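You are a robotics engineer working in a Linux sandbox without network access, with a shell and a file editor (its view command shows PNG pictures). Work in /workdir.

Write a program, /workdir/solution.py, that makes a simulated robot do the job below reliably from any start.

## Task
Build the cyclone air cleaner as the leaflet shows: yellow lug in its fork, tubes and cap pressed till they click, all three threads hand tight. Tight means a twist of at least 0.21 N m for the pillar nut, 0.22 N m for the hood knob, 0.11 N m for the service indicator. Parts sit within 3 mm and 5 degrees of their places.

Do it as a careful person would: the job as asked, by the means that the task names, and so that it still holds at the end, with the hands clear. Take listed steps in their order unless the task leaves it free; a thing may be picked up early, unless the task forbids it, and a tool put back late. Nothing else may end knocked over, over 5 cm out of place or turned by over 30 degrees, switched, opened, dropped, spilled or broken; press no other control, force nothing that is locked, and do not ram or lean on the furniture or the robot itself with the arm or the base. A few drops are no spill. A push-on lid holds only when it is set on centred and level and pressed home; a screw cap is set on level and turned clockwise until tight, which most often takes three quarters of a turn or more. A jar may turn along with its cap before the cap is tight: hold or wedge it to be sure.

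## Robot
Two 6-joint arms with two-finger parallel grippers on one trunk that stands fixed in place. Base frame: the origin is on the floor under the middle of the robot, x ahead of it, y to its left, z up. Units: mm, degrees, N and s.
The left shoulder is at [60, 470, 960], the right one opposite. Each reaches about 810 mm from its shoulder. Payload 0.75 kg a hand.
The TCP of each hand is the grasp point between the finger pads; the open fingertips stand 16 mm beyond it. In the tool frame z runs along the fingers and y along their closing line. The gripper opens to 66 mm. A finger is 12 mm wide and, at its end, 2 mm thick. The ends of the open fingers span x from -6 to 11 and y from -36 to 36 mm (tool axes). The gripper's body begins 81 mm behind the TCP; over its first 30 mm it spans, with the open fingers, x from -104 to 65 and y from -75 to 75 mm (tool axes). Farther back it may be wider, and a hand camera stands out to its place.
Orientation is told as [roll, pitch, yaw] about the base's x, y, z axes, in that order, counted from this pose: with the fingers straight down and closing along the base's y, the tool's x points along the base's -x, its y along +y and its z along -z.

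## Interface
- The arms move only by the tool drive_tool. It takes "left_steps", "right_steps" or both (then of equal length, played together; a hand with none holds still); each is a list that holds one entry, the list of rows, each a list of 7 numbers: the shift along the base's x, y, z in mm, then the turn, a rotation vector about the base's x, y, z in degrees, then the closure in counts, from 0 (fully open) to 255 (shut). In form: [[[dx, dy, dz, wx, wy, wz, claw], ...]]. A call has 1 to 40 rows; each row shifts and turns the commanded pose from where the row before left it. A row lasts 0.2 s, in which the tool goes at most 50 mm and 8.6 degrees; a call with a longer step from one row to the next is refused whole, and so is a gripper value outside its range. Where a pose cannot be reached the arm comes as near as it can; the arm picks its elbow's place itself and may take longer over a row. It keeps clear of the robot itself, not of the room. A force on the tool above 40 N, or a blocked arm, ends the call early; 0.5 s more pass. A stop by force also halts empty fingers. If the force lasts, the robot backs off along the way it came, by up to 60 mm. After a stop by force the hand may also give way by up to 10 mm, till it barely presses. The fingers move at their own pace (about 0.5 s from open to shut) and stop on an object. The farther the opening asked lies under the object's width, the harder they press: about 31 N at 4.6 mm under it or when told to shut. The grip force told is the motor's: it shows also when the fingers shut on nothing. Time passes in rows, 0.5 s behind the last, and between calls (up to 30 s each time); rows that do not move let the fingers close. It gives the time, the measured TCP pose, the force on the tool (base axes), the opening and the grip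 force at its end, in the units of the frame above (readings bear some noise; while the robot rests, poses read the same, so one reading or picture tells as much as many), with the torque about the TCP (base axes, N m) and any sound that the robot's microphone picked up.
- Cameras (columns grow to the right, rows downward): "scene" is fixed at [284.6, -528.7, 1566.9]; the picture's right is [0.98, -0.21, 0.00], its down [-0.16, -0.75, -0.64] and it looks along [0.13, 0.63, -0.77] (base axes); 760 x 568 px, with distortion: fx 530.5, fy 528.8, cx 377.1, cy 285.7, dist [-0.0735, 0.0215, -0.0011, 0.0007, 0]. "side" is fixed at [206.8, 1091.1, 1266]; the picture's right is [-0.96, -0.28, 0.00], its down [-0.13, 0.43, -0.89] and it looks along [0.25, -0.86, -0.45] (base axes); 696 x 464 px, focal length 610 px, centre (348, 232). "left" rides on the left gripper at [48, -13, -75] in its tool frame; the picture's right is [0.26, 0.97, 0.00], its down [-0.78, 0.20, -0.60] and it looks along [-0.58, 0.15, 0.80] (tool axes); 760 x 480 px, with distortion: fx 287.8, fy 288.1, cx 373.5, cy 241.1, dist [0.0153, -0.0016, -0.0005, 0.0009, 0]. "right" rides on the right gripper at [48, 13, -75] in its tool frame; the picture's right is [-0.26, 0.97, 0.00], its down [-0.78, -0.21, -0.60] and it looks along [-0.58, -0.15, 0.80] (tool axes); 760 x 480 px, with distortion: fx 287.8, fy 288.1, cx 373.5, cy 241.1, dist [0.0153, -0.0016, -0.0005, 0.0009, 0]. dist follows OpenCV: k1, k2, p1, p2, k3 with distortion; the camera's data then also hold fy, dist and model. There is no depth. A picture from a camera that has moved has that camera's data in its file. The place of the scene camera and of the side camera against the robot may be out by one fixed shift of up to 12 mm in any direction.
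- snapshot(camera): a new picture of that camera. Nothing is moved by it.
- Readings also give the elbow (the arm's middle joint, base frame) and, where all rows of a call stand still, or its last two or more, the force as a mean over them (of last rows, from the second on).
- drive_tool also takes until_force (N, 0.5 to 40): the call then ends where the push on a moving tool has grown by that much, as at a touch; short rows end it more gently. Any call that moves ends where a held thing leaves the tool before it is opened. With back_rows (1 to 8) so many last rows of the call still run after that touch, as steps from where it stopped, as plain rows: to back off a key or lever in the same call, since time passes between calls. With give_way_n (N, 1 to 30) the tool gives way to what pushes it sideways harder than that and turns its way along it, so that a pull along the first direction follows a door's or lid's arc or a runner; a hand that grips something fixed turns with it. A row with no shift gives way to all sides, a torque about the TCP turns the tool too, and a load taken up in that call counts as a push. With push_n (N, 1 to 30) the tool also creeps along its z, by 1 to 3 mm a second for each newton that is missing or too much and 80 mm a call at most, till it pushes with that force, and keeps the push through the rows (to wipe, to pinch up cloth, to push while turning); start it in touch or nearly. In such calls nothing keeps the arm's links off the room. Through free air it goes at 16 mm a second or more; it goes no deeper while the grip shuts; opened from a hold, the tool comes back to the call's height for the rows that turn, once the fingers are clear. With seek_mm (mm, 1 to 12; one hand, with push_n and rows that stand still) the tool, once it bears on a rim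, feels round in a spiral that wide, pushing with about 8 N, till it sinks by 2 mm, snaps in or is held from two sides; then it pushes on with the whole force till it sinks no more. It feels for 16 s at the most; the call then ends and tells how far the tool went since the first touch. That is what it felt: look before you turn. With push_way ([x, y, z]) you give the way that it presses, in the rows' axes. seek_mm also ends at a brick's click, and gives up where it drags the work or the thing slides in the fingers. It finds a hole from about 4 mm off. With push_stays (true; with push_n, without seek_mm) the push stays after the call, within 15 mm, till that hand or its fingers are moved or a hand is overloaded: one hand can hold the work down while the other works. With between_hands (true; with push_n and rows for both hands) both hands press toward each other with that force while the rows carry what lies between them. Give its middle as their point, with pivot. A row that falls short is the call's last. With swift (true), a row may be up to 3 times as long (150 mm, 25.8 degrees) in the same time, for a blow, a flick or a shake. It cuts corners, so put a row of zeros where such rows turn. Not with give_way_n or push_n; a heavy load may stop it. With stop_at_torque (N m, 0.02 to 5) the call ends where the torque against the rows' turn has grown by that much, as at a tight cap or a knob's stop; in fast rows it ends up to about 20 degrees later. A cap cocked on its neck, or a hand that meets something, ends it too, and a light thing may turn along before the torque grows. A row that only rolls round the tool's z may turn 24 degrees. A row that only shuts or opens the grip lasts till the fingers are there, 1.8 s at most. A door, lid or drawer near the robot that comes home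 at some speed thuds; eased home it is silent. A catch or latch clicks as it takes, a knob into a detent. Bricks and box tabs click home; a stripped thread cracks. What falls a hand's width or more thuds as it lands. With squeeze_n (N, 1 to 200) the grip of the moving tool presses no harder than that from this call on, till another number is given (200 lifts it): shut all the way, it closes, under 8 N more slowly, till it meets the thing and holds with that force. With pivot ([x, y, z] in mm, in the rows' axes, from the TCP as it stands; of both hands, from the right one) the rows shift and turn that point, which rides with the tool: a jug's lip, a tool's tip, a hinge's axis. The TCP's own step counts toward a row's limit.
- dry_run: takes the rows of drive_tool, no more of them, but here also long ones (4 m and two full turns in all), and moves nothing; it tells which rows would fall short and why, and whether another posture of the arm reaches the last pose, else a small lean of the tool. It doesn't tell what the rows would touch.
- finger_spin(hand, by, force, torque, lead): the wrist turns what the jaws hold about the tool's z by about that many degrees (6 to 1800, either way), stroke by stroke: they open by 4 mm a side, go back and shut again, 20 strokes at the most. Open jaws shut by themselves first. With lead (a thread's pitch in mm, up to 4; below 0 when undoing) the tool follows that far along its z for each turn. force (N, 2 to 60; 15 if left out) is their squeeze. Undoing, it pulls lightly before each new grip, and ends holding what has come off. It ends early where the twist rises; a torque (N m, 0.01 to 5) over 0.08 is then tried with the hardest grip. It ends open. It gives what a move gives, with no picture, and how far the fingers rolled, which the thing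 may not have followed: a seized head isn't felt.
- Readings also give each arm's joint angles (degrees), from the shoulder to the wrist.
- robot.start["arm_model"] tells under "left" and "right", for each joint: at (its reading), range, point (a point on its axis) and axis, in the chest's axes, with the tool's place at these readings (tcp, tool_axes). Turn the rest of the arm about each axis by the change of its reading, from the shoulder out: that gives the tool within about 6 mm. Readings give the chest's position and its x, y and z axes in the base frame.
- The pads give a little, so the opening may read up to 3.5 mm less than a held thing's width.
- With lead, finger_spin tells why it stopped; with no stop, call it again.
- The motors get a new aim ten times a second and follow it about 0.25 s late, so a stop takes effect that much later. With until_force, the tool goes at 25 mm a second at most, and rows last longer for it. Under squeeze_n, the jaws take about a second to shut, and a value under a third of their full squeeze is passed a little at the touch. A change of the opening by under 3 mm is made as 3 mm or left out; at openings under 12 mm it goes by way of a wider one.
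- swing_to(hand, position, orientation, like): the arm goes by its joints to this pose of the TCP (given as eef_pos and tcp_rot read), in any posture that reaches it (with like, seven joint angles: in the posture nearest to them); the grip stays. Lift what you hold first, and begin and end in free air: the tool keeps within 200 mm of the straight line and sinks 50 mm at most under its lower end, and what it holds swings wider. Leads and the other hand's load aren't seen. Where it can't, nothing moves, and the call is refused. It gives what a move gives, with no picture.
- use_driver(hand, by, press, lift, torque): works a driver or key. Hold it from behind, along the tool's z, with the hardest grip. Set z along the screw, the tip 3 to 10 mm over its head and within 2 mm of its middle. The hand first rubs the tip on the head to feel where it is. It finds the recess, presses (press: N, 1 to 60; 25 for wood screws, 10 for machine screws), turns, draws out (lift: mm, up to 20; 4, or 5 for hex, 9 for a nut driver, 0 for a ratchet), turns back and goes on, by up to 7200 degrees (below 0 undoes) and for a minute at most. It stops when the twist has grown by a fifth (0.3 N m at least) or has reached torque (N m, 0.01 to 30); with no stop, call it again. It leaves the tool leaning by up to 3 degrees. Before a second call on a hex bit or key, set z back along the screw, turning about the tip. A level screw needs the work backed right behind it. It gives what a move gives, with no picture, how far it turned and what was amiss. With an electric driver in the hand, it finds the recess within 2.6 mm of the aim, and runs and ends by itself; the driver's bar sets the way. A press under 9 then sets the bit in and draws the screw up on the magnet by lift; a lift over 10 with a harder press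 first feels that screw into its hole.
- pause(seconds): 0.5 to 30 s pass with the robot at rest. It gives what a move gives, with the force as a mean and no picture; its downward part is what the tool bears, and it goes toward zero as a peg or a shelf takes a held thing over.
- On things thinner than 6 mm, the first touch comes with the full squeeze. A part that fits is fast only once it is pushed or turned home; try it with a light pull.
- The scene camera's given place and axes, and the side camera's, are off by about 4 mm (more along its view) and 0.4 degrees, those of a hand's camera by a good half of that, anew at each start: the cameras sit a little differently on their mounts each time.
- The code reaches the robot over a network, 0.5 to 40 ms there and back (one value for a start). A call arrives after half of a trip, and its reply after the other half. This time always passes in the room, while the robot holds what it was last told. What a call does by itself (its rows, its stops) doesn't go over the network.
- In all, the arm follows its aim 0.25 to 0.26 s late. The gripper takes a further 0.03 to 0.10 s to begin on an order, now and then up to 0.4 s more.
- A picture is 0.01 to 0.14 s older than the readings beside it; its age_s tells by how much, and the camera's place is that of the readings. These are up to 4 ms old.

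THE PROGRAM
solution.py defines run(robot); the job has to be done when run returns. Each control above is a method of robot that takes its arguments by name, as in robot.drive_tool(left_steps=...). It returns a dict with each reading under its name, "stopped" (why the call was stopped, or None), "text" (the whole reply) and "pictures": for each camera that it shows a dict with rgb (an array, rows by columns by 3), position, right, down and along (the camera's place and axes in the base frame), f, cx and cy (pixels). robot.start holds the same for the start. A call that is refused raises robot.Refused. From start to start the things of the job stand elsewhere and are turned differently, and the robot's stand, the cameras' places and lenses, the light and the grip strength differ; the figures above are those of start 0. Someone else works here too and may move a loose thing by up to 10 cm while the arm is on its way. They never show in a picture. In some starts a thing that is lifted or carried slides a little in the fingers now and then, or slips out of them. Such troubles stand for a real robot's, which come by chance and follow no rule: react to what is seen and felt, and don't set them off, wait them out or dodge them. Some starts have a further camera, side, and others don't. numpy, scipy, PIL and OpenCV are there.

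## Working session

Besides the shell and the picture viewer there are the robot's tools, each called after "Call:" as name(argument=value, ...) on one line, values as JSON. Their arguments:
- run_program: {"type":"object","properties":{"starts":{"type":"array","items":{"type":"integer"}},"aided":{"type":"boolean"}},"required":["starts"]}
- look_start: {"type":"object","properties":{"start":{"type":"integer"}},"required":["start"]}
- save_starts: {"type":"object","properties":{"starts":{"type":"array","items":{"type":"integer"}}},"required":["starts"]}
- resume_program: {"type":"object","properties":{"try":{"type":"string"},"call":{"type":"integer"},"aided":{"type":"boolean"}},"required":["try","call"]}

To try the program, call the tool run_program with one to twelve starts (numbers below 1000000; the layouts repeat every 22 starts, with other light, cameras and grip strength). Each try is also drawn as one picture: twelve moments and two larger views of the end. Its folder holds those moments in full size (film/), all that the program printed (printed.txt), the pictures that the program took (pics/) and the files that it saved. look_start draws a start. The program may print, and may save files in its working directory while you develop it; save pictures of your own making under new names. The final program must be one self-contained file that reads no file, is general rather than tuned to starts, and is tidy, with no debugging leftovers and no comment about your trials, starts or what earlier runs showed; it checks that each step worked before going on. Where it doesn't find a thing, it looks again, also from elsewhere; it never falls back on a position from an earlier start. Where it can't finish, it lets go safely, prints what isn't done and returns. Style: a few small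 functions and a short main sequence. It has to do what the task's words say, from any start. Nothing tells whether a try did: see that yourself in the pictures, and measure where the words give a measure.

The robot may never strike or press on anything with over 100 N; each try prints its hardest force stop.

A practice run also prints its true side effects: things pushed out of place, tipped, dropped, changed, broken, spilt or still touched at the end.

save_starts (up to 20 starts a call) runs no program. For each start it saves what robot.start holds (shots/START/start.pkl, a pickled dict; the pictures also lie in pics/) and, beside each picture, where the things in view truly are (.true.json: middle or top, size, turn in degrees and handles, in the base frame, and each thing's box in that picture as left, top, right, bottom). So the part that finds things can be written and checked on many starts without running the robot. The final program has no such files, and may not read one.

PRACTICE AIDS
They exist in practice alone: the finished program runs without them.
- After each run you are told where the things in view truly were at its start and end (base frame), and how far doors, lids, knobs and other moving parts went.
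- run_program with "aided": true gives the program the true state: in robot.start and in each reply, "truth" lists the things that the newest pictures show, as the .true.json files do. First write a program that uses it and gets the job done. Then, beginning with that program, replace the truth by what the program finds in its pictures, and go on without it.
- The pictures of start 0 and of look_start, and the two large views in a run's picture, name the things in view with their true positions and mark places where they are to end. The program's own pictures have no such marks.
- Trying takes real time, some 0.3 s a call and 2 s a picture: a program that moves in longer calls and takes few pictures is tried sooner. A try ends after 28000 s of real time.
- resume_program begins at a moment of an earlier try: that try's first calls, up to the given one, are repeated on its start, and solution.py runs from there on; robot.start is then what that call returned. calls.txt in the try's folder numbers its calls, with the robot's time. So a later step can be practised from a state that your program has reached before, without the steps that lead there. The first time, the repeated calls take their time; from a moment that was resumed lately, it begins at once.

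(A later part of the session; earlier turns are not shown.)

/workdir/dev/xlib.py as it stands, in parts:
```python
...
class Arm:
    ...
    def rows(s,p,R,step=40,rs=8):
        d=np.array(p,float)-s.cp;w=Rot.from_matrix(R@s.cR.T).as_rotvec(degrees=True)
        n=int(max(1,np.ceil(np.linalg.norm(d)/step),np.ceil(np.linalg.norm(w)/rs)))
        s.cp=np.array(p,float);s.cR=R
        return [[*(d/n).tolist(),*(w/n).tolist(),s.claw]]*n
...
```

Call:
run_program(starts=[112,113,114,115,116,117,118,119,120,121,106,68], aided=true)

```text
start 112: the program ran to its end; ended at 1646 s after 1404 calls; force stops 0; side effects: none; picture: runs/052_start112/film.png
truly, at the start (base frame, mm): cleaner canister middle [577.0, 213.0, 794.0], turned 169.0 degrees; safety element middle [336.0, 285.0, 769.0], turned 165.0 degrees; main element middle [412.0, 495.0, 782.0], turned -103.0 degrees; sealing washer middle [383.0, -150.0, 768.0], turned -90.0 degrees; cyclone head middle [614.0, 479.0, 786.0], turned -64.0 degrees; rain hood middle [615.0, -65.0, 758.0], turned -90.0 degrees; pillar nut middle [331.0, -132.0, 750.0], turned -142.0 degrees; hood knob middle [505.0, -313.0, 758.0], turned -3.0 degrees; service indicator middle [382.0, -38.0, 773.0], turned -66.0 degrees; transit cap middle [535.0, -337.0, 747.0], turned -175.0 degrees; swirl tube middle [479.0, 63.0, 752.0], turned 59.0 degrees; swirl tube middle [326.0, -21.0, 752.0], turned 44.0 degrees; swirl tube middle [617.0, -187.0, 752.0], turned -119.0 degrees; swirl tube middle [591.0, 76.0, 752.0], turned -2.0 degrees; swirl tube middle [312.0, -245.0, 752.0], turned 138.0 degrees; swirl tube middle [382.0, 144.0, 753.0], turned 107.0 degrees
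truly, at the end (base frame, mm): cleaner canister middle [451.0, 290.0, 794.0], turned 176.0 degrees; safety element middle [451.0, 288.0, 777.0], turned 131.0 degrees; main element middle [451.0, 287.0, 790.0], turned -127.0 degrees; sealing washer middle [450.0, 287.0, 834.0], turned -82.0 degrees; cyclone head middle [452.0, 293.0, 864.0], turned 176.0 degrees; rain hood middle [451.0, 288.0, 914.0], turned 25.0 degrees; pillar nut middle [450.0, 287.0, 890.0], turned 118.0 degrees; hood knob middle [450.0, 287.0, 943.0], turned 61.0 degrees; service indicator middle [563.0, 279.0, 799.0], turned -37.0 degrees; transit cap middle [341.0, 296.0, 798.0], turned -29.0 degrees; swirl tube middle [478.0, 327.0, 877.0], turned 98.0 degrees; swirl tube middle [404.0, 292.0, 877.0], turned -157.0 degrees; swirl tube middle [425.0, 249.0, 877.0], turned -64.0 degrees; swirl tube middle [431.0, 331.0, 877.0], turned 139.0 degrees; swirl tube middle [498.0, 285.0, 877.0], turned 57.0 degrees
Looking: the washer slipped out of the fingers.
Trouble: the washer is not in its place.
DONE

start 113: the program ran to its end; ended at 1536 s after 1294 calls; force stops 0; side effects: none; picture: runs/052_start113/film.png
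truly, at the start (base frame, mm): cleaner canister middle [621.0, 195.0, 794.0], turned -88.0 degrees; safety element middle [453.0, 316.0, 769.0], turned -60.0 degrees; main element middle [441.0, 619.0, 782.0], turned 173.0 degrees; sealing washer middle [446.0, -90.0, 760.0], turned -74.0 degrees; cyclone head middle [636.0, 464.0, 786.0], turned 85.0 degrees; rain hood middle [665.0, -65.0, 758.0], turned -90.0 degrees; pillar nut middle [502.0, -293.0, 751.0], turned 2.0 degrees; hood knob middle [580.0, -301.0, 751.0], turned 72.0 degrees; service indicator middle [497.0, -153.0, 773.0], turned -13.0 degrees; transit cap middle [659.0, -220.0, 747.0], turned 31.0 degrees; swirl tube middle [374.0, 18.0, 752.0], turned -142.0 degrees; swirl tube middle [434.0, 189.0, 752.0], turned -104.0 degrees; swirl tube middle [422.0, 127.0, 752.0], turned 45.0 degrees; swirl tube middle [369.0, 86.0, 752.0], turned 67.0 degrees; swirl tube middle [582.0, -5.0, 752.0], turned -5.0 degrees; swirl tube middle [479.0, 134.0, 753.0], turned -114.0 degrees
truly, at the end (base frame, mm): cleaner canister middle [506.0, 261.0, 794.0], turned -92.0 degrees; safety element middle [510.0, 261.0, 777.0], turned -62.0 degrees; main element middle [510.0, 260.0, 790.0], turned 134.0 degrees; sealing washer middle [510.0, 261.0, 834.0], turned -77.0 degrees; cyclone head middle [504.0, 260.0, 864.0], turned -92.0 degrees; rain hood middle [509.0, 259.0, 914.0], turned 37.0 degrees; pillar nut middle [509.0, 260.0, 890.0], turned 132.0 degrees; hood knob middle [509.0, 260.0, 943.0], turned 7.0 degrees; service indicator middle [513.0, 373.0, 799.0], turned -97.0 degrees; transit cap middle [506.0, 150.0, 798.0], turned 46.0 degrees; swirl tube middle [511.0, 307.0, 877.0], turned 56.0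 degrees; swirl tube middle [551.0, 281.0, 877.0], turned 91.0 degrees; swirl tube middle [467.0, 238.0, 877.0], turned -110.0 degrees; swirl tube middle [507.0, 213.0, 877.0], turned -99.0 degrees; swirl tube middle [469.0, 285.0, 877.0], turned -65.0 degrees; swirl tube middle [549.0, 235.0, 877.0], turned -134.0 degrees
DONE

start 114: the program ran to its end; ended at 1551 s after 1288 calls; force stops 0; side effects: none; picture: runs/052_start114/film.png
truly, at the start (base frame, mm): cleaner canister middle [556.0, 197.0, 794.0], turned 135.0 degrees; safety element middle [363.0, 512.0, 769.0], turned -33.0 degrees; main element middle [427.0, 665.0, 782.0], turned -97.0 degrees; sealing washer middle [383.0, -150.0, 768.0], turned -90.0 degrees; cyclone head middle [638.0, 475.0, 786.0], turned 167.0 degrees; rain hood middle [615.0, -65.0, 758.0], turned -90.0 degrees; pillar nut middle [329.0, -300.0, 749.0], turned -92.0 degrees; hood knob middle [616.0, -298.0, 758.0], turned -88.0 degrees; service indicator middle [317.0, -160.0, 754.0], turned 178.0 degrees; transit cap middle [565.0, -291.0, 747.0], turned 11.0 degrees; swirl tube middle [512.0, -166.0, 752.0], turned -26.0 degrees; swirl tube middle [385.0, -93.0, 773.0], turned -112.0 degrees; swirl tube middle [310.0, 218.0, 752.0], turned -177.0 degrees; swirl tube middle [352.0, 278.0, 752.0], turned -115.0 degrees; swirl tube middle [315.0, 142.0, 753.0], turned 27.0 degrees; swirl tube middle [644.0, -185.0, 753.0], turned -101.0 degrees
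truly, at the end (base frame, mm): cleaner canister middle [487.0, 343.0, 794.0], turned 134.0 degrees; safety element middle [485.0, 342.0, 777.0], turned -61.0 degrees; main element middle [485.0, 342.0, 790.0], turned -141.0 degrees; sealing washer middle [485.0, 342.0, 834.0], turned -169.0 degrees; cyclone head middle [489.0, 345.0, 864.0], turned 134.0 degrees; rain hood middle [484.0, 341.0, 914.0], turned 60.0 degrees; pillar nut middle [485.0, 341.0, 890.0], turned -28.0 degrees; hood knob middle [485.0, 341.0, 943.0], turned -98.0 degrees; service indicator middle [563.0, 260.0, 799.0], turned -23.0 degrees; transit cap middle [408.0, 420.0, 798.0], turned 125.0 degrees; swirl tube middle [440.0, 330.0, 877.0], turned 135.0 degrees; swirl tube middle [531.0, 352.0, 877.0], turned 174.0 degrees; swirl tube middle [518.0, 307.0, 877.0], turned -84.0 degrees; swirl tube middle [499.0, 386.0, 877.0], turned 107.0 degrees; swirl tube middle [472.0, 296.0, 877.0], turned -132.0 degrees; swirl tube middle [453.0, 375.0, 877.0], turned 137.0 degrees
DONE

start 115: the program ran to its end; ended at 1551 s after 1281 calls; force stops 0; side effects: none; picture: runs/052_start115/film.png
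truly, at the start (base frame, mm): cleaner canister middle [537.0, 150.0, 794.0], turned -90.0 degrees; safety element middle [399.0, 415.0, 769.0], turned 126.0 degrees; main element middle [377.0, 266.0, 782.0], turned -23.0 degrees; sealing washer middle [383.0, -200.0, 768.0], turned -90.0 degrees; cyclone head middle [630.0, 482.0, 786.0], turned -121.0 degrees; rain hood middle [615.0, -115.0, 758.0], turned -90.0 degrees; pillar nut middle [501.0, -223.0, 750.0], turned 49.0 degrees; hood knob middle [574.0, -314.0, 751.0], turned -13.0 degrees; service indicator middle [327.0, -305.0, 754.0], turned -14.0 degrees; transit cap middle [641.0, -255.0, 747.0], turned -50.0 degrees; swirl tube middle [653.0, 113.0, 752.0], turned 125.0 degrees; swirl tube middle [370.0, 2.0, 752.0], turned -90.0 degrees; swirl tube middle [401.0, 103.0, 752.0], turned -158.0 degrees; swirl tube middle [353.0, 67.0, 752.0], turned -13.0 degrees; swirl tube middle [423.0, 22.0, 753.0], turned -125.0 degrees; swirl tube middle [317.0, -51.0, 753.0], turned 16.0 degrees
truly, at the end (base frame, mm): cleaner canister middle [472.0, 324.0, 794.0], turned -94.0 degrees; safety element middle [476.0, 324.0, 777.0], turned 112.0 degrees; main element middle [476.0, 324.0, 790.0], turned -4.0 degrees; sealing washer middle [475.0, 324.0, 834.0], turned 33.0 degrees; cyclone head middle [470.0, 325.0, 864.0], turned -94.0 degrees; rain hood middle [476.0, 324.0, 914.0], turned -22.0 degrees; pillar nut middle [475.0, 324.0, 890.0], turned 91.0 degrees; hood knob middle [475.0, 324.0, 943.0], turned -144.0 degrees; service indicator middle [483.0, 437.0, 799.0], turned 14.0 degrees; transit cap middle [467.0, 214.0, 798.0], turned 28.0 degrees; swirl tube middle [479.0, 371.0, 877.0], turned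 118.0 degrees; swirl tube middle [436.0, 351.0, 877.0], turned 162.0 degrees; swirl tube middle [472.0, 277.0, 877.0], turned -91.0 degrees; swirl tube middle [518.0, 345.0, 877.0], turned 89.0 degrees; swirl tube middle [514.0, 298.0, 877.0], turned -81.0 degrees; swirl tube middle [433.0, 304.0, 877.0], turned -150.0 degrees
DONE

start 116: the program ran to its end; ended at 1629 s after 1348 calls; force stops 1, the hardest at 40 N; side effects: none; picture: runs/052_start116/film.png
truly, at the start (base frame, mm): cleaner canister middle [522.0, 196.0, 794.0], turned -74.0 degrees; safety element middle [420.0, 405.0, 769.0], turned 65.0 degrees; main element middle [434.0, 546.0, 782.0], turned 19.0 degrees; sealing washer middle [333.0, -150.0, 768.0], turned -89.0 degrees; cyclone head middle [615.0, 507.0, 786.0], turned 80.0 degrees; rain hood middle [548.0, -61.0, 758.0], turned -90.0 degrees; pillar nut middle [442.0, 58.0, 752.0], turned -69.0 degrees; hood knob middle [573.0, -243.0, 751.0], turned -20.0 degrees; service indicator middle [481.0, -263.0, 754.0], turned 74.0 degrees; transit cap middle [345.0, -316.0, 747.0], turned 135.0 degrees; swirl tube middle [279.0, -17.0, 752.0], turned -176.0 degrees; swirl tube middle [271.0, 62.0, 752.0], turned -3.0 degrees; swirl tube middle [358.0, 201.0, 752.0], turned -55.0 degrees; swirl tube middle [352.0, 287.0, 752.0], turned -99.0 degrees; swirl tube middle [375.0, 85.0, 752.0], turned -72.0 degrees; swirl tube middle [618.0, -179.0, 753.0], turned 144.0 degrees
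truly, at the end (base frame, mm): cleaner canister middle [484.0, 238.0, 794.0], turned -71.0 degrees; safety element middle [487.0, 239.0, 777.0], turned 44.0 degrees; main element middle [486.0, 238.0, 790.0], turned -22.0 degrees; sealing washer middle [486.0, 239.0, 834.0], turned -91.0 degrees; cyclone head middle [483.0, 237.0, 864.0], turned -72.0 degrees; rain hood middle [487.0, 238.0, 914.0], turned -11.0 degrees; pillar nut middle [487.0, 239.0, 890.0], turned 73.0 degrees; hood knob middle [487.0, 239.0, 943.0], turned 141.0 degrees; service indicator middle [451.0, 346.0, 799.0], turned 37.0 degrees; transit cap middle [522.0, 135.0, 798.0], turned -105.0 degrees; swirl tube middle [473.0, 283.0, 877.0], turned 134.0 degrees; swirl tube middle [533.0, 229.0, 877.0], turned 90.0 degrees; swirl tube middle [456.0, 203.0, 877.0], turned -119.0 degrees; swirl tube middle [519.0, 273.0, 877.0], turned 81.0 degrees; swirl tube middle [502.0, 194.0, 877.0], turned -115.0 degrees; swirl tube middle [441.0, 248.0, 877.0], turned -78.0 degrees
DONE

start 117: the program ran to its end; ended at 1738 s after 1420 calls; force stops 0; side effects: none; picture: runs/052_start117/film.png
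truly, at the start (base frame, mm): cleaner canister middle [603.0, 150.0, 794.0], turned 113.0 degrees; safety element middle [419.0, 259.0, 769.0], turned -1.0 degrees; main element middle [443.0, 522.0, 782.0], turned 164.0 degrees; sealing washer middle [400.0, -218.0, 760.0], turned -76.0 degrees; cyclone head middle [641.0, 436.0, 786.0], turned 84.0 degrees; rain hood middle [585.0, -112.0, 758.0], turned -93.0 degrees; pillar nut middle [346.0, 36.0, 751.0], turned 74.0 degrees; hood knob middle [328.0, -198.0, 751.0], turned -22.0 degrees; service indicator middle [329.0, -63.0, 754.0], turned -174.0 degrees; transit cap middle [628.0, -266.0, 747.0], turned -94.0 degrees; swirl tube middle [306.0, -317.0, 752.0], turned -151.0 degrees; swirl tube middle [457.0, -319.0, 752.0], turned -20.0 degrees; swirl tube middle [387.0, 190.0, 752.0], turned 77.0 degrees; swirl tube middle [522.0, -257.0, 752.0], turned -40.0 degrees; swirl tube middle [397.0, -318.0, 753.0], turned -130.0 degrees; swirl tube middle [580.0, -336.0, 753.0], turned -160.0 degrees
truly, at the end (base frame, mm): cleaner canister middle [477.0, 258.0, 794.0], turned 102.0 degrees; safety element middle [474.0, 257.0, 777.0], turned -9.0 degrees; main element middle [474.0, 257.0, 790.0], turned 119.0 degrees; sealing washer middle [474.0, 258.0, 834.0], turned -134.0 degrees; cyclone head middle [479.0, 259.0, 864.0], turned 101.0 degrees; rain hood middle [473.0, 257.0, 914.0], turned -82.0 degrees; pillar nut middle [474.0, 257.0, 890.0], turned -154.0 degrees; hood knob middle [474.0, 257.0, 943.0], turned -179.0 degrees; service indicator middle [497.0, 147.0, 799.0], turned -134.0 degrees; transit cap middle [451.0, 365.0, 798.0], turned -41.0 degrees; swirl tube middle [484.0, 212.0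, 877.0], turned 39.0 degrees; swirl tube middle [465.0, 304.0, 877.0], turned 117.0 degrees; swirl tube middle [519.0, 243.0, 877.0], turned 75.0 degrees; swirl tube middle [439.0, 227.0, 877.0], turned -126.0 degrees; swirl tube middle [510.0, 289.0, 877.0], turned 84.0 degrees; swirl tube middle [430.0, 273.0, 877.0], turned -166.0 degrees
DONE

start 118: the program ran to its end; ended at 2078 s after 1734 calls; force stops 0; side effects: none; picture: runs/052_start118/film.png
truly, at the start (base frame, mm): cleaner canister middle [579.0, 225.0, 794.0], turned -74.0 degrees; safety element middle [367.0, 458.0, 769.0], turned 131.0 degrees; main element middle [401.0, 588.0, 782.0], turned 51.0 degrees; sealing washer middle [412.0, -207.0, 760.0], turned -85.0 degrees; cyclone head middle [610.0, 512.0, 786.0], turned -17.0 degrees; rain hood middle [615.0, -65.0, 758.0], turned -90.0 degrees; pillar nut middle [313.0, -2.0, 751.0], turned -166.0 degrees; hood knob middle [606.0, -238.0, 751.0], turned -150.0 degrees; service indicator middle [335.0, -66.0, 754.0], turned 4.0 degrees; transit cap middle [512.0, -315.0, 747.0], turned 106.0 degrees; swirl tube middle [506.0, -16.0, 752.0], turned 16.0 degrees; swirl tube middle [332.0, -119.0, 752.0], turned 173.0 degrees; swirl tube middle [421.0, 78.0, 752.0], turned 35.0 degrees; swirl tube middle [363.0, 159.0, 752.0], turned -131.0 degrees; swirl tube middle [496.0, -131.0, 753.0], turned 165.0 degrees; swirl tube middle [322.0, -214.0, 753.0], turned 94.0 degrees
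truly, at the end (base frame, mm): cleaner canister middle [492.0, 264.0, 794.0], turned -74.0 degrees; safety element middle [495.0, 265.0, 777.0], turned 111.0 degrees; main element middle [494.0, 265.0, 790.0], turned -3.0 degrees; sealing washer middle [495.0, 265.0, 834.0], turned -157.0 degrees; cyclone head middle [491.0, 263.0, 864.0], turned -75.0 degrees; rain hood middle [496.0, 264.0, 914.0], turned 18.0 degrees; pillar nut middle [495.0, 265.0, 890.0], turned -72.0 degrees; hood knob middle [495.0, 265.0, 943.0], turned 92.0 degrees; service indicator middle [465.0, 374.0, 799.0], turned 47.0 degrees; transit cap middle [525.0, 159.0, 798.0], turned 151.0 degrees; swirl tube middle [529.0, 297.0, 877.0], turned 83.0 degrees; swirl tube middle [462.0, 231.0, 877.0], turned -114.0 degrees; swirl tube middle [541.0, 252.0, 877.0], turned 87.0 degrees; swirl tube middle [508.0, 219.0, 877.0], turned -104.0 degrees; swirl tube middle [451.0, 277.0, 877.0], turned 151.0 degrees; swirl tube middle [484.0, 310.0, 877.0], turned 139.0 degrees
Trouble: the washer is not in its place.
Trouble: the nut slipped out of the fingers.
Trouble: the nut slipped out of the fingers.
DONE

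start 119: the program ran to its end; ended at 2172 s after 1791 calls; force stops 0; side effects: none; picture: runs/052_start119/film.png
truly, at the start (base frame, mm): cleaner canister middle [538.0, 310.0, 794.0], turned -168.0 degrees; safety element middle [411.0, 137.0, 769.0], turned 80.0 degrees; main element middle [294.0, 361.0, 782.0], turned 107.0 degrees; sealing washer middle [333.0, -150.0, 768.0], turned -90.0 degrees; cyclone head middle [574.0, 553.0, 786.0], turned -7.0 degrees; rain hood middle [565.0, -65.0, 758.0], turned -90.0 degrees; pillar nut middle [449.0, -212.0, 750.0], turned 154.0 degrees; hood knob middle [487.0, -274.0, 751.0], turned 57.0 degrees; service indicator middle [365.0, -279.0, 754.0], turned -98.0 degrees; transit cap middle [562.0, -280.0, 747.0], turned 164.0 degrees; swirl tube middle [298.0, 196.0, 752.0], turned -48.0 degrees; swirl tube middle [600.0, 106.0, 752.0], turned 7.0 degrees; swirl tube middle [269.0, -81.0, 752.0], turned -3.0 degrees; swirl tube middle [268.0, -6.0, 752.0], turned 111.0 degrees; swirl tube middle [300.0, 60.0, 753.0], turned 92.0 degrees; swirl tube middle [434.0, 64.0, 753.0], turned -140.0 degrees
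truly, at the end (base frame, mm): cleaner canister middle [491.0, 351.0, 794.0], turned -168.0 degrees; safety element middle [492.0, 348.0, 777.0], turned 103.0 degrees; main element middle [492.0, 348.0, 790.0], turned 114.0 degrees; sealing washer middle [491.0, 348.0, 834.0], turned -69.0 degrees; cyclone head middle [491.0, 354.0, 864.0], turned -168.0 degrees; rain hood middle [492.0, 349.0, 914.0], turned -84.0 degrees; pillar nut middle [492.0, 348.0, 890.0], turned 170.0 degrees; hood knob middle [492.0, 348.0, 943.0], turned 60.0 degrees; service indicator middle [602.0, 372.0, 799.0], turned 53.0 degrees; transit cap middle [384.0, 326.0, 798.0], turned -124.0 degrees; swirl tube middle [538.0, 359.0, 877.0], turned 95.0 degrees; swirl tube middle [478.0, 304.0, 877.0], turned -91.0 degrees; swirl tube middle [447.0, 339.0, 877.0], turned -133.0 degrees; swirl tube middle [507.0, 394.0, 877.0], turned 105.0 degrees; swirl tube middle [524.0, 314.0, 877.0], turned -76.0 degrees; swirl tube middle [461.0, 384.0, 877.0], turned 97.0 degrees
Trouble: the washer does not go in.
Trouble: the washer does not go in.
Trouble: the nut slipped out of the fingers.
DONE

start 120: the program ran to its end; ended at 1633 s after 1370 calls; force stops 0; side effects: none; picture: runs/052_start120/film.png
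truly, at the start (base frame, mm): cleaner canister middle [586.0, 238.0, 794.0], turned -174.0 degrees; safety element middle [374.0, 327.0, 769.0], turned -119.0 degrees; main element middle [397.0, 464.0, 782.0], turned -18.0 degrees; sealing washer middle [396.0, -191.0, 760.0], turned -79.0 degrees; cyclone head middle [612.0, 484.0, 786.0], turned -163.0 degrees; rain hood middle [623.0, 23.0, 758.0], turned -66.0 degrees; pillar nut middle [399.0, 142.0, 751.0], turned 119.0 degrees; hood knob middle [411.0, -20.0, 769.0], turned 117.0 degrees; service indicator middle [330.0, -246.0, 754.0], turned 92.0 degrees; transit cap middle [642.0, -147.0, 747.0], turned -171.0 degrees; swirl tube middle [324.0, -40.0, 752.0], turned -143.0 degrees; swirl tube middle [311.0, 44.0, 752.0], turned -175.0 degrees; swirl tube middle [426.0, 74.0, 752.0], turned -16.0 degrees; swirl tube middle [503.0, -313.0, 752.0], turned -75.0 degrees; swirl tube middle [370.0, 195.0, 752.0], turned 162.0 degrees; swirl tube middle [379.0, -279.0, 753.0], turned -163.0 degrees
truly, at the end (base frame, mm): cleaner canister middle [459.0, 275.0, 794.0], turned -177.0 degrees; safety element middle [459.0, 272.0, 777.0], turned -128.0 degrees; main element middle [460.0, 272.0, 790.0], turned -49.0 degrees; sealing washer middle [460.0, 272.0, 834.0], turned -54.0 degrees; cyclone head middle [460.0, 278.0, 864.0], turned -177.0 degrees; rain hood middle [459.0, 273.0, 914.0], turned 60.0 degrees; pillar nut middle [459.0, 272.0, 890.0], turned -6.0 degrees; hood knob middle [459.0, 272.0, 943.0], turned -100.0 degrees; service indicator middle [572.0, 278.0, 799.0], turned 56.0 degrees; transit cap middle [349.0, 266.0, 798.0], turned -147.0 degrees; swirl tube middle [439.0, 231.0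, 877.0], turned -102.0 degrees; swirl tube middle [481.0, 315.0, 877.0], turned -39.0 degrees; swirl tube middle [486.0, 233.0, 877.0], turned -105.0 degrees; swirl tube middle [413.0, 270.0, 877.0], turned -134.0 degrees; swirl tube middle [507.0, 275.0, 877.0], turned 86.0 degrees; swirl tube middle [434.0, 312.0, 877.0], turned -115.0 degrees
DONE

start 121: the program ran to its end; ended at 1717 s after 1436 calls; force stops 0; side effects: none; picture: runs/052_start121/film.png
truly, at the start (base frame, mm): cleaner canister middle [555.0, 144.0, 794.0], turned -121.0 degrees; safety element middle [364.0, 215.0, 769.0], turned 89.0 degrees; main element middle [348.0, 454.0, 782.0], turned 169.0 degrees; sealing washer middle [333.0, -200.0, 768.0], turned -90.0 degrees; cyclone head middle [549.0, 414.0, 786.0], turned 86.0 degrees; rain hood middle [565.0, -115.0, 758.0], turned -90.0 degrees; pillar nut middle [447.0, -184.0, 750.0], turned 38.0 degrees; hood knob middle [285.0, 70.0, 751.0], turned -101.0 degrees; service indicator middle [341.0, -341.0, 754.0], turned -152.0 degrees; transit cap middle [598.0, -265.0, 747.0], turned -104.0 degrees; swirl tube middle [514.0, -229.0, 752.0], turned 158.0 degrees; swirl tube middle [443.0, -345.0, 752.0], turned -19.0 degrees; swirl tube middle [284.0, 19.0, 752.0], turned 118.0 degrees; swirl tube middle [326.0, 134.0, 752.0], turned 102.0 degrees; swirl tube middle [395.0, -92.0, 773.0], turned -90.0 degrees; swirl tube middle [449.0, -68.0, 752.0], turned 171.0 degrees
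truly, at the end (base frame, mm): cleaner canister middle [455.0, 185.0, 794.0], turned -129.0 degrees; safety element middle [457.0, 183.0, 777.0], turned 98.0 degrees; main element middle [456.0, 183.0, 790.0], turned 140.0 degrees; sealing washer middle [457.0, 183.0, 834.0], turned -91.0 degrees; cyclone head middle [453.0, 186.0, 864.0], turned -130.0 degrees; rain hood middle [457.0, 182.0, 914.0], turned -12.0 degrees; pillar nut middle [457.0, 183.0, 890.0], turned 97.0 degrees; hood knob middle [457.0, 183.0, 943.0], turned -112.0 degrees; service indicator middle [529.0, 271.0, 799.0], turned 23.0 degrees; transit cap middle [387.0, 98.0, 798.0], turned -14.0 degrees; swirl tube middle [487.0, 219.0, 877.0], turned 83.0 degrees; swirl tube middle [411.0, 190.0, 877.0], turned -12.0 degrees; swirl tube middle [427.0, 146.0, 877.0], turned 153.0 degrees; swirl tube middle [504.0, 175.0, 877.0], turned 83.0 degrees; swirl tube middle [474.0, 139.0, 877.0], turned 30.0 degrees; swirl tube middle [441.0, 227.0, 877.0], turned 121.0 degrees
DONE

start 106: the program ran to its end; ended at 1733 s after 1413 calls; force stops 0; side effects: none; picture: runs/052_start106/film.png
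truly, at the start (base frame, mm): cleaner canister middle [604.0, 131.0, 794.0], turned 76.0 degrees; safety element middle [386.0, 254.0, 769.0], turned 74.0 degrees; main element middle [431.0, 470.0, 782.0], turned 94.0 degrees; sealing washer middle [434.0, -307.0, 760.0], turned -92.0 degrees; cyclone head middle [603.0, 413.0, 786.0], turned -101.0 degrees; rain hood middle [612.0, -177.0, 758.0], turned -88.0 degrees; pillar nut middle [559.0, -368.0, 751.0], turned -170.0 degrees; hood knob middle [623.0, -309.0, 751.0], turned 138.0 degrees; service indicator middle [367.0, -44.0, 754.0], turned 75.0 degrees; transit cap middle [577.0, -306.0, 747.0], turned 11.0 degrees; swirl tube middle [349.0, 70.0, 752.0], turned -159.0 degrees; swirl tube middle [392.0, -386.0, 752.0], turned -152.0 degrees; swirl tube middle [368.0, 142.0, 752.0], turned 56.0 degrees; swirl tube middle [422.0, 108.0, 752.0], turned 102.0 degrees; swirl tube middle [330.0, -239.0, 753.0], turned 168.0 degrees; swirl tube middle [456.0, -389.0, 753.0], turned 3.0 degrees
truly, at the end (base frame, mm): cleaner canister middle [473.0, 197.0, 794.0], turned 67.0 degrees; safety element middle [470.0, 198.0, 777.0], turned 72.0 degrees; main element middle [470.0, 197.0, 790.0], turned 66.0 degrees; sealing washer middle [470.0, 197.0, 834.0], turned 9.0 degrees; cyclone head middle [476.0, 196.0, 864.0], turned 67.0 degrees; rain hood middle [471.0, 198.0, 914.0], turned -116.0 degrees; pillar nut middle [470.0, 198.0, 890.0], turned -16.0 degrees; hood knob middle [470.0, 198.0, 943.0], turned -14.0 degrees; service indicator middle [426.0, 94.0, 799.0], turned -152.0 degrees; transit cap middle [514.0, 299.0, 798.0], turned 13.0 degrees; swirl tube middle [499.0, 160.0, 877.0], turned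 -111.0 degrees; swirl tube middle [425.0, 192.0, 877.0], turned -152.0 degrees; swirl tube middle [518.0, 203.0, 877.0], turned 80.0 degrees; swirl tube middle [453.0, 154.0, 877.0], turned -101.0 degrees; swirl tube middle [490.0, 241.0, 877.0], turned 54.0 degrees; swirl tube middle [443.0, 235.0, 877.0], turned 130.0 degrees
DONE

start 68: the program ran to its end; ended at 1745 s after 1459 calls; force stops 0; side effects: none; picture: runs/052_start68/film.png
truly, at the start (base frame, mm): cleaner canister middle [577.0, 213.0, 794.0], turned 169.0 degrees; safety element middle [336.0, 285.0, 769.0], turned 165.0 degrees; main element middle [412.0, 495.0, 782.0], turned -103.0 degrees; sealing washer middle [383.0, -150.0, 768.0], turned -90.0 degrees; cyclone head middle [614.0, 479.0, 786.0], turned -64.0 degrees; rain hood middle [615.0, -65.0, 758.0], turned -90.0 degrees; pillar nut middle [331.0, -132.0, 750.0], turned -142.0 degrees; hood knob middle [505.0, -313.0, 758.0], turned -3.0 degrees; service indicator middle [382.0, -38.0, 773.0], turned -66.0 degrees; transit cap middle [535.0, -337.0, 747.0], turned -175.0 degrees; swirl tube middle [479.0, 63.0, 752.0], turned 59.0 degrees; swirl tube middle [326.0, -21.0, 752.0], turned 44.0 degrees; swirl tube middle [617.0, -187.0, 752.0], turned -119.0 degrees; swirl tube middle [591.0, 76.0, 752.0], turned -2.0 degrees; swirl tube middle [312.0, -245.0, 752.0], turned 138.0 degrees; swirl tube middle [382.0, 144.0, 753.0], turned 107.0 degrees
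truly, at the end (base frame, mm): cleaner canister middle [452.0, 290.0, 794.0], turned 172.0 degrees; safety element middle [451.0, 287.0, 777.0], turned 116.0 degrees; main element middle [451.0, 287.0, 790.0], turned -140.0 degrees; sealing washer middle [451.0, 288.0, 834.0], turned -159.0 degrees; cyclone head middle [453.0, 292.0, 864.0], turned 173.0 degrees; rain hood middle [452.0, 287.0, 914.0], turned 40.0 degrees; pillar nut middle [451.0, 287.0, 890.0], turned 142.0 degrees; hood knob middle [451.0, 287.0, 943.0], turned 53.0 degrees; service indicator middle [563.0, 272.0, 799.0], turned -26.0 degrees; transit cap middle [342.0, 301.0, 798.0], turned -13.0 degrees; swirl tube middle [481.0, 324.0, 877.0], turned 86.0 degrees; swirl tube middle [470.0, 244.0, 877.0], turned -95.0 degrees; swirl tube middle [405.0, 293.0, 877.0], turned -142.0 degrees; swirl tube middle [424.0, 250.0, 877.0], turned -70.0 degrees; swirl tube middle [434.0, 330.0, 877.0], turned 133.0 degrees; swirl tube middle [499.0, 281.0, 877.0], turned 63.0 degrees
Trouble: the nut does not go in.
Trouble: the hood slipped out of the fingers.
DONE
```

```bash
cd /workdir/dev; grep "SEATED? tube\|pressed" ../runs/052_start112/trace.txt | sed 's/  */ /g; s/\[ /[/g' | cut -c1-170; for r in 112 118 119; do echo "== $r"; grep -v '^   #' ../runs/052_start$r/trace.txt | sed -n '/FETCH washer/,/FETCH nut/p' | sed 's/  */ /g; s/\[ /[/g; s/\[[^]]*\] \[[^]]*\] washer/washer/' | cut -c1-150 | head -34; done
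```

```text
 pressed 14 [-4.2 2.5 12.8] 0.0 snap
 pressed 38 [-0.9 0.3 21.1] -1.3 snap
SEATED? tube [512.1 279.2 877.5] tilt 0.0 yaw 175.7 q 0.71 [0.8 -0.1 0.4 0. 0. 0. ] TRUE tube [503.0, 282.0, 877.0] yaw 58.0 tilt 0
 pressed 38 [-3. 2.7 22.4] -1.0 snap
SEATED? tube [486.2 241. 877.1] tilt 0.1 yaw 176.1 q 0.68 [0.4 -0.9 -0. 0. -0.1 -0. ] TRUE tube [477.0, 244.0, 877.0] yaw -91.0 tilt 0
 pressed 38 [-1.6 0.5 22.1] -0.8 snap
SEATED? tube [491.7 322. 877.6] tilt 0.0 yaw 175.8 q 0.70 [0.4 0.7 0.5 0. 0. -0. ] TRUE tube [483.0, 325.0, 877.0] yaw 99.0 tilt 0
 pressed 38 [0.5 -0.2 21.4] -1.0 snap
SEATED? tube [439.4 244.3 876.9] tilt 0.1 yaw 175.8 q 0.73 [-0.7 -0.8 -0.2 0.1 -0. 0. ] TRUE tube [430.0, 247.0, 877.0] yaw -64.0 tilt 0
 pressed 32 [-0.7 0.4 16.9] -0.7 snap
SEATED? tube [445.3 324.7 877.6] tilt 0.0 yaw 175.7 q 0.69 [-0.7 0.8 0.5 0. 0. 0. ] TRUE tube [436.0, 327.0, 877.0] yaw 139.0 tilt 0
 pressed 32 [1.9 -0.8 13.7] -0.8 snap
SEATED? tube [418.8 286.9 877. ] tilt 0.0 yaw 172.4 q 0.68 [-1.3 -2.5 -0.1 0. -0. 0. ] TRUE tube [409.0, 289.0, 877.0] yaw -157.0 tilt 0
== 112
FETCH washer [391.5 -152.9 768.1] tilt 0.0 yaw -0.0 q 0.62 cost 5.8 lean 38
 hover q 0.64 [0. 0.6 -1. ] TRUE washer [383.0, -150.0, 768.0] yaw -90.0 tilt 0
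 gap 27.9 grasp off [3.6 -0.3 -1.2 -0.1 1. 0.1]
 inland [65.8 23.9 50. ] gain 60
 follow canister q 0.48 [0.1 -0.1 0.1]
SEATED? washer [469.5 282.9 834.1] tilt 0.0 yaw 175.5 q 0.06 [0.4 1.8 -0.4 -0. -0. -0. ] TRUE washer [521.0, 59.0, 742.0] yaw -107.0 tilt 0
 follow canister q 0.51 [-0. 0.1 0.1]
SEATED? washer [468.9 280.3 833.3] tilt 0.0 yaw 175.6 q 0.04 [-0.2 -1. -1.3 -0. -0. 0. ] TRUE washer [521.0, 59.0, 742.0] yaw -107.0 tilt 0
TROUBLE the washer is not in its place
SEARCH washer [469.9 279.6 876.9] tilt 0.4 yaw -84.1 q 0.00 TRUE washer [521.0, 59.0, 742.0] yaw -107.0 tilt 0
SEARCH ALL washer [529.7 55.9 742.6] tilt 0.0 yaw -0.0 q 0.70
FETCH washer [529.7 55.9 742.6] tilt 0.0 yaw -0.0 q 0.70 cost 2.5 lean 20
 hover q 0.68 [-0.1 -0.2 -0.9] TRUE washer [521.0, 59.0, 742.0] yaw -107.0 tilt 0
 gap 28.1 grasp off [0. 3.4 0.4 -0.2 0.4 -0.2]
in hand q 0.35 0.42 washer [472.5 279.8 887.2] tilt 1.0 yaw 25.6 q 0.42 TRUE washer [462.0, 282.0, 889.0] yaw -82.0 tilt 1
 follow canister q 0.56 [-0.2 0.4 -0.1]
 lowered [1.4 -0.1 -3.1 -0.1 -0.2 -0.1] wanted -6 [-4.3 1.4 12.1] 29.4
 follow canister q 0.53 [-0.2 -0.6 0.2]
SEATED? washer [468.3 280.5 835.4] tilt 0.0 yaw 175.7 q 0.67 [-0.5 -0.5 0.8 0. 0. 0. ] TRUE washer [459.0, 283.0, 834.0] yaw -82.0 tilt 0
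=== STEP nut 528 cpu 234
FETCH nut [339.1 -134.7 750.6] tilt 97.0 yaw 96.1 q 0.43 cost inf lean 0
== 118
FETCH washer [406.6 -212.6 763.2] tilt 0.0 yaw -0.0 q 0.76 cost inf lean 0
PARK washer [406.6 -212.6 763.2] tilt 0.0 yaw -0.0 q 0.76 right cost 11.7 lean 20 skew 0 ends 0 [340. 96. 742.7] tilt 0
 hover q 0.75 [0.4 1. -0.7] TRUE washer [412.0, -207.0, 760.0] yaw -85.0 tilt 0
 gap 28.1 grasp off [-0.1 0.8 -1.7 -0. 0.1 -0. ]
in hand q 0.34 0.40 washer [341.3 101.9 790.3] tilt 1.1 yaw -29.8 q 0.40 TRUE washer [342.0, 104.0, 789.0] yaw -115.0 tilt 1
 down [1.2 0.3 -1.3 -0.1 -0. -0.1] [-2.7 -3.9 1.5]
FETCH washer [341.2 96.3 744. ] tilt 0.1 yaw -30.1 q 0.76 cost 4.2 lean 10
 hover q 0.71 [-1.1 -1.4 -0.7] TRUE washer [342.0, 98.0, 742.0] yaw -115.0 tilt 0
 gap 28.3 grasp off [0.5 -0.8 0.3 0.1 0.2 0.1]
 inland [70. 0. 50.] gain 70
in hand q 0.43 0.45 washer [511.3 253. 892. ] tilt 0.9 yaw 25.5 q 0.43 TRUE washer [512.0, 259.0, 890.0] yaw -59.0 tilt 0
 follow canister q 0.54 [0.1 0.1 -0. ]
 lowered [0.7 -0.9 7.4 -0.1 -0.5 -0.2] wanted 2 [-0.6 -0.1 10. ] 27.6
in hand q 0.15 0.17 washer [509.6 250.8 850.2] tilt 0.3 yaw 25.1 q 0.15 TRUE washer [509.0, 258.0, 851.0] yaw -50.0 tilt 29
 lowered [1.6 -1.2 6.1 -0.3 -0.4 -0.2] wanted 1 [1.8 -1.2 11.6] 27.6
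in hand q 0.15 0.18 washer [509.3 251.4 847.8] tilt 0.2 yaw 27.6 q 0.15 TRUE washer [508.0, 258.0, 849.0] yaw -47.0 tilt 28
 lowered [1.7 -0.2 6.2 -0.1 -0.2 -0.1] wanted 4 [3.7 -3.1 8.1] 27.6
in hand q 0.13 0.19 washer [508. 252.1 851.3] tilt 0.1 yaw 22.8 q 0.19 TRUE washer [508.0, 258.0, 850.0] yaw -52.0 tilt 28
 lowered [-0.1 -0.9 9.3 -0.2 -0.2 -0.1] wanted 4 [-4. 1.4 7.7] 27.6
in hand q 0.20 0.20 washer [508.5 253. 850.2] tilt 0.2 yaw 30.3 q 0.20 TRUE washer [508.0, 259.0, 849.0] yaw -45.0 tilt 28
 lowered [-0.3 1.5 9. 0.2 0. 0. ] wanted 7 [0.8 0. 10.3] 27.6
in hand q 0.21 0.22 washer [508.3 251.9 852.2] tilt 0.4 yaw 20.4 q 0.21 TRUE washer [508.0, 258.0, 850.0] yaw -54.0 tilt 28
 lowered [-1.5 0.3 9.3 0.1 0.3 -0.2] wanted 7 [-1.1 0.8 7. ] 27.6
in hand q 0.22 0.19 washer [508.7 252.3 852.7] tilt 0.5 yaw 25.1 q 0.22 TRUE washer [508.0, 258.0, 851.0] yaw -50.0 tilt 29
 follow canister q 0.51 [0. -0. 0.]
 lowered [-0.1 0.3 9.2 -0.1 -0.2 -0.2] wanted 7 [2.1 -0.6 9.4] 27.6
in hand q 0.23 0.23 washer [508.1 252.4 850.3] tilt 0.1 yaw 25.1 q 0.23 TRUE washer [507.0, 258.0, 849.0] yaw -50.0 tilt 28
 lowered [0.4 0.1 9.4 -0.1 -0.1 0.1] wanted 7 [0.2 -0.5 9.5] 27.6
in hand q 0.23 0.23 washer [508. 252.4 850.8] tilt 0.1 yaw 27.9 q 0.23 TRUE washer [507.0, 258.0, 849.0] yaw -47.0 tilt 29
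 lowered [0.8 0.5 9.2 -0. -0.4 0.1] wanted 3 [-5.5 3.2 9.8] 27.6
in hand q 0.23 0.21 washer [507.8 252.4 850.9] tilt 0.5 yaw 22.8 q 0.23 TRUE washer [507.0, 258.0, 849.0] yaw -52.0 tilt 28
 lowered [-0.6 -1. 9.6 -0.3 -0.2 -0. ] wanted 7 [3. -0.5 9.6] 27.6
in hand q 0.22 0.22 washer [507.8 252.6 851.8] tilt 0.5 yaw 30.3 q 0.22 TRUE washer [507.0, 258.0, 850.0] yaw -45.0 tilt 28
 lowered [1.1 -0.8 12.4 -0.2 -0.4 0. ] wanted 8 [-1.8 1.5 7.3] 27.6
== 119
FETCH washer [329. -154.1 768.3] tilt 0.9 yaw 0.0 q 0.63 cost 4.5 lean 38
 hover q 0.63 [0. 1.4 -1. ] TRUE washer [333.0, -150.0, 768.0] yaw -90.0 tilt 0
 gap 29.5 grasp off [2.2 -0.3 -1.9 0.3 0.3 0.1]
 inland [65.8 23.9 50. ] gain 60
in hand q 0.44 0.47 washer [504.1 339.3 891.3] tilt 1.3 yaw -157.9 q 0.44 TRUE washer [504.0, 346.0, 890.0] yaw 117.0 tilt 3
 follow canister q 0.50 [-1.2 -0.3 -0.1]
 lowered [1.3 -0.9 4.9 0.2 -0.7 -0.6] wanted -2 [1.8 -2.2 14.4] 27.7
in hand q 0.06 0.14 washer [500.3 341.4 849.9] tilt 0.8 yaw -158.5 q 0.14 TRUE washer [502.0, 345.0, 852.0] yaw 138.0 tilt 32
 lowered [0.4 1.1 8. 0.3 -0.1 -0.1] wanted 3 [-5.7 1.6 8.8] 27.4
in hand q 0.15 0.17 washer [500.1 341.3 849.8] tilt 0.3 yaw -155.5 q 0.15 TRUE washer [501.0, 345.0, 852.0] yaw 141.0 tilt 32
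 lowered [1.3 1.5 7.6 0. -0.4 -0. ] wanted 2 [-3.1 0.7 8.6] 27.4
in hand q 0.16 0.16 washer [500.8 340.8 849.7] tilt 0.6 yaw -160.5 q 0.16 TRUE washer [502.0, 345.0, 852.0] yaw 136.0 tilt 32
 lowered [-0.2 -0.1 7.3 0.4 -0.3 -0.4] wanted 2 [2.5 -3.6 14.1] 27.7
in hand q 0.16 0.17 washer [499.6 341.3 848.8] tilt 0.5 yaw -153.4 q 0.16 TRUE washer [501.0, 345.0, 852.0] yaw 143.0 tilt 32
 lowered [0.4 3.1 8.4 0.4 0. 0.1] wanted 5 [-3.9 3.9 6.7] 27.4
in hand q 0.17 0.18 washer [501.7 341. 849.8] tilt 0.5 yaw -162.8 q 0.17 TRUE washer [503.0, 345.0, 852.0] yaw 133.0 tilt 31
 lowered [-0.4 0.3 15.5 0.5 -0.2 -0.4] wanted 10 [-2.5 0. 11.6] 27.4
in hand q 0.16 0.12 washer [502.1 339.6 856.3] tilt 0.5 yaw -158.4 q 0.16 TRUE washer [504.0, 343.0, 859.0] yaw 138.0 tilt 31
 follow canister q 0.46 [0.1 0. 0. ]
 lowered [-0.1 1.6 7.1 1. -0.4 0.1] wanted 2 [-0.6 -0.2 14.4] 27.7
in hand q 0.16 0.16 washer [502.1 341.1 849.6] tilt 1.1 yaw -158.0 q 0.16 TRUE washer [504.0, 345.0, 852.0] yaw 138.0 tilt 30
 lowered [0.2 1. 6.8 0.4 -0.2 0. ] wanted 1 [-0.6 -0.4 14.8] 27.7
in hand q 0.16 0.16 washer [500.5 341.1 847.9] tilt 0.4 yaw -155.4 q 0.16 TRUE washer [502.0, 344.0, 851.0] yaw 140.0 tilt 30
 lowered [0.8 1.8 7.4 0.2 -0.3 0.1] wanted 5 [1.4 -1.1 9.7] 27.4
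in hand q 0.16 0.16 washer [500.9 341.2 846.7] tilt 0.4 yaw -160.3 q 0.16 TRUE washer [503.0, 345.0, 850.0] yaw 136.0 tilt 30
 lowered [-0.4 0.1 7. 0.2 0.1 -0.1] wanted 1 [-6.4 1.8 10.8] 27.4
in hand q 0.15 0.17 washer [500.7 341.1 846.8] tilt 0.6 yaw -152.9 q 0.15 TRUE washer [503.0, 345.0, 850.0] yaw 143.0 tilt 30
 lowered [0.9 1.7 15.1 0.4 -0.3 0.3] wanted 9 [-4. 5.2 12.4] 27.4
in hand q 0.16 0.16 washer [503.5 338.8 857.5] tilt 0.8 yaw -162.8 q 0.16 TRUE washer [505.0, 342.0, 861.0] yaw 133.0 tilt 30
 lowered [0.2 1.1 15.1 0.3 -0.3 -0.1] wanted 9 [-0.7 0.7 9.4] 27.4
in hand q 0.15 0.11 washer [505.1 339.5 859.7] tilt 1.0 yaw -158.0 q 0.15 TRUE washer [507.0, 343.0, 863.0] yaw 137.0 tilt 30
 lowered [0.7 -0.7 16.4 0.2 -0.2 -0.1] wanted 13 [-0.4 -2.5 9.6] 27.4
in hand q 0.16 0.10 washer [501. 335.5 858.3] tilt 0.5 yaw -160.4 q 0.16 TRUE washer [503.0, 339.0, 861.0] yaw 135.0 tilt 29
 lowered [1.3 -0.5 7. 0.1 -0.6 -0.2] wanted 2 [4.9 -1.8 10.4] 27.4
```

```bash
cd /workdir/dev; cat > ins.py <<'E'
import re,glob,collections
cnt=collections.Counter();rows=[]
for f in sorted(glob.glob('/workdir/runs/04[89]_*/trace.txt')+glob.glob('/workdir/runs/05[02]*/trace.txt')):
    seq=None
    for l in open(f):
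        if l.startswith(('FETCH','PARK')): seq=[];n=0
        m=re.match(r'in hand q ([\d.]+) ([\d.]+).*\] (\D+?) \[.* q ([\d.]+)(?: TRUE.*tilt (\d+))?',l)
        if m and seq is not None: seq.append((float(m[4]),int(m[5] or -1)));kind=m[3]
        if l.startswith('  lowered') and seq is not None: n+=1
        if seq and n and l.startswith(('SEATED','TROUBLE')):
            cnt[kind,min(n,3),l[:4]]+=1
            if n>2 or l[0]=='T': rows.append((kind[:4],f.split('/')[3].replace('start',''),n,l[:4],' '.join('%d/%d'%(100*q,t) for q,t in seq[:5])))
            seq=None
print(sorted(cnt.items()))
for r in sorted(rows): print(*r)
E
python ins.py | cut -c1-1500; grep -v '^   #' ../runs/052_start118/trace.txt | grep -B9 -A8 -m1 "TROUBLE" | sed 's/  */ /g; s/\[ /[/g; s/\[[^]]*\] \[[^]]*\] washer/washer/' | cut -c1-150
```

```text
[(('cap', 1, 'SEAT'), 40), (('cap', 1, 'TROU'), 1), (('cap', 2, 'SEAT'), 8), (('head', 1, 'SEAT'), 43), (('head', 3, 'SEAT'), 2), (('hood', 1, 'SEAT'), 32), (('hood', 2, 'SEAT'), 9), (('hood', 3, 'SEAT'), 1), (('indicator', 1, 'SEAT'), 39), (('indicator', 2, 'SEAT'), 4), (('indicator', 3, 'SEAT'), 5), (('indicator', 3, 'TROU'), 1), (('knob', 1, 'SEAT'), 41), (('knob', 3, 'TROU'), 7), (('main element', 1, 'SEAT'), 47), (('main element', 2, 'SEAT'), 1), (('nut', 1, 'SEAT'), 45), (('nut', 1, 'TROU'), 8), (('nut', 3, 'TROU'), 1), (('safety element', 1, 'SEAT'), 46), (('safety element', 2, 'SEAT'), 2), (('tube', 1, 'SEAT'), 206), (('tube', 1, 'TROU'), 1), (('tube', 2, 'SEAT'), 41), (('tube', 3, 'SEAT'), 17), (('tube', 3, 'TROU'), 3), (('washer', 1, 'SEAT'), 42), (('washer', 2, 'SEAT'), 4), (('washer', 3, 'SEAT'), 3), (('washer', 3, 'TROU'), 3)]
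cap 050_60 1 TROU 52/2
head 049_55 3 SEAT 48/1 51/0 43/2 46/2
head 052_117 5 SEAT 54/1 49/3 46/2 46/2 43/2
hood 048_47 3 SEAT 56/1 56/0 57/1
indi 048_41 3 SEAT 52/2 51/1 51/1
indi 049_51 3 SEAT 55/0 52/1 52/0
indi 049_55 4 SEAT 49/1 49/1 49/0 51/1
indi 050_63 5 SEAT 55/1 51/1 53/1 53/1 53/1
indi 050_76 20 TROU 8/16 3/15 3/15 5/15 8/14
indi 052_68 3 SEAT 46/1 49/1 48/1
knob 048_26 20 TROU 39/178 38/179 39/179 42/179 38/179
knob 048_26 20 TROU 40/179 40/179 40/179 42/179 37/178
knob 048_26 20 TROU 41/179 37/179 39/179 38/179 39/179
knob 048_26 20 TROU 42/179 42/180 40/179 42/179 43/179
knob 048_26 20 TROU 42/180 40/179 42/179 41/179 41/179
knob 048_26 20 TROU 44/179 43/179 42/179 43/179 40/179
knob 048_26 20 TROU 46/180 41/179 39/179 42/179 43/179
nut 048_35 1 TROU 6/109
nut 049_48 1 TROU 41/2
nut 049_48 1 TROU 42/2
nut 049_48 1 TROU 42/2
nut 049_48 1 TROU 42/2
nut 049_48 1 TROU 42/3
nut 049_48 1 TROU 43/2
nut 049_48 1 TROU 44/2
nut 052_68 20 TROU 30/2 31/4 32/1 32/1 34/1
tube 048_28 3 SEAT 35/1 32/1 45/1
tube 048_28 8 SEAT 51/1 60/0 62/0 59/0 60/1
tube 048_28 20 TROU 55/4 52/16 52/17 51/17 51/17
tube 048_34 1 TROU 24/107
tube 048_35 3 SEAT 70/1 70/1 70/1
tube 048_40 7 SEAT 59/3 63/1 63/0 63/1 57/1
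tube 048_47 3 SEAT 65/1 67/1 64/1
tube 049_50 3 SEAT 56/1 66/0 67/0
tube 049_55 3 SEAT 63/1 64/0 63/0
tube 049_55 3 SEAT 66/1 65/0 66/0
tube 049_65 4 SEAT 26/1 15/6 11/5 20/5
tube 050_63 5 SEAT 39/1 36/4 33/4 35/4 33/4
tube 050_66 3 SEAT 53/1 57/0 59/1
tube 050_66 3 SEAT 61/2 62/2 60/1
tube 050_66 20 TROU 70/2 70/7 69/7 69/8 68/8
tube 050_67 20 TROU 64/1 60/10 60/10 57/11 54/13
tube 050_69 3 SEAT 66/2 68/0 63/1
tube 052_112 3 SEAT 67/1 65/1 65/1
tube 052_116 8 SEAT 57/1 67/0 68/0 68/0 68/1
tube 052_121 3 SEAT 56/1 63/1 64/0
tube 052_121 4 SEAT 56/4 57/0 56/1 57/1
wash 048_30 3 SEAT 35/1 32/12 33/12
wash 049_53 3 SEAT 49/0 20/12 18/10
wash 050_64 20 TROU 42/0 40/0 43/0 50/0 50/0
wash 052_118 18 SEAT 43/0 15/29 15/28 19/28 20/28
wash 052_119 20 TROU 31/1 7/50 8/38 5/36 5/37
wash 052_119 20 TROU 44/3 14/32 15/32 16/32 16/32
 lowered [0.9 -1.4 9.2 -0.3 -0.2 0.1] wanted 5 [0.6 1.9 7.4] 27.6
in hand q 0.07 0.07 washer [513.1 246.7 854.3] tilt 0.1 yaw 17.9 q 0.07 TRUE washer [510.0, 254.0, 857.0] yaw -62.0 tilt 45
 lowered [1.3 -0.8 13.7 0.1 -0.2 0. ] wanted 11 [0.5 0.2 9.8] 27.6
in hand q 0.14 0.16 washer [505.5 251.5 858.8] tilt 0.2 yaw 25.3 q 0.14 TRUE washer [504.0, 257.0, 862.0] yaw -49.0 tilt 30
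 lowered [3.2 -1.7 2.4 -0.4 -0.9 0.1] wanted -4 [5.7 -2.8 4.4] 27.6
 follow canister q 0.43 [-1.8 0.6 0.2]
SEATED? washer [508.9 253.7 837.5] tilt 0.0 yaw -74.4 q 0.08 [2.1 1. 0.3 -0. 0. 0. ] TRUE washer [514.0, 256.0, 845.0] yaw -61.0 tilt 56
 follow canister q 0.44 [-0.2 0.2 -0.4]
SEATED? washer [509. 253. 837.6] tilt 0.0 yaw -74.8 q 0.10 [2.4 0.1 0.4 -0. -0. 0. ] TRUE washer [514.0, 256.0, 845.0] yaw -61.0 tilt 56
TROUBLE the washer is not in its place
SEARCH washer [515.3 250.4 839.6] tilt 0.9 yaw 25.5 q 0.00 TRUE washer [514.0, 256.0, 845.0] yaw -61.0 tilt 56
SEARCH ALL washer [513.4 250.3 846.7] tilt 56.9 yaw 40.0 q 0.54
FETCH washer [513.4 250.3 846.7] tilt 56.9 yaw 40.0 q 0.54 cost 4.2 lean 38
 hover q 0.65 [-0. 0. -0.7] TRUE washer [514.0, 256.0, 845.0] yaw -61.0 tilt 56
 gap 26.0 grasp off [-0.2 0.2 -2. 0. -0. 0.1]
in hand q 0.45 0.43 washer [506.1 251. 890.9] tilt 0.6 yaw -84.7 q 0.45 TRUE washer [508.0, 258.0, 889.0] yaw -157.0 tilt 1
 follow canister q 0.42 [-0.3 -0.2 -2.4]
 lowered [-0.1 -0.5 14. -0.7 0.4 0.5] wanted 10 [1.9 0.9 10.7] 26.5
```

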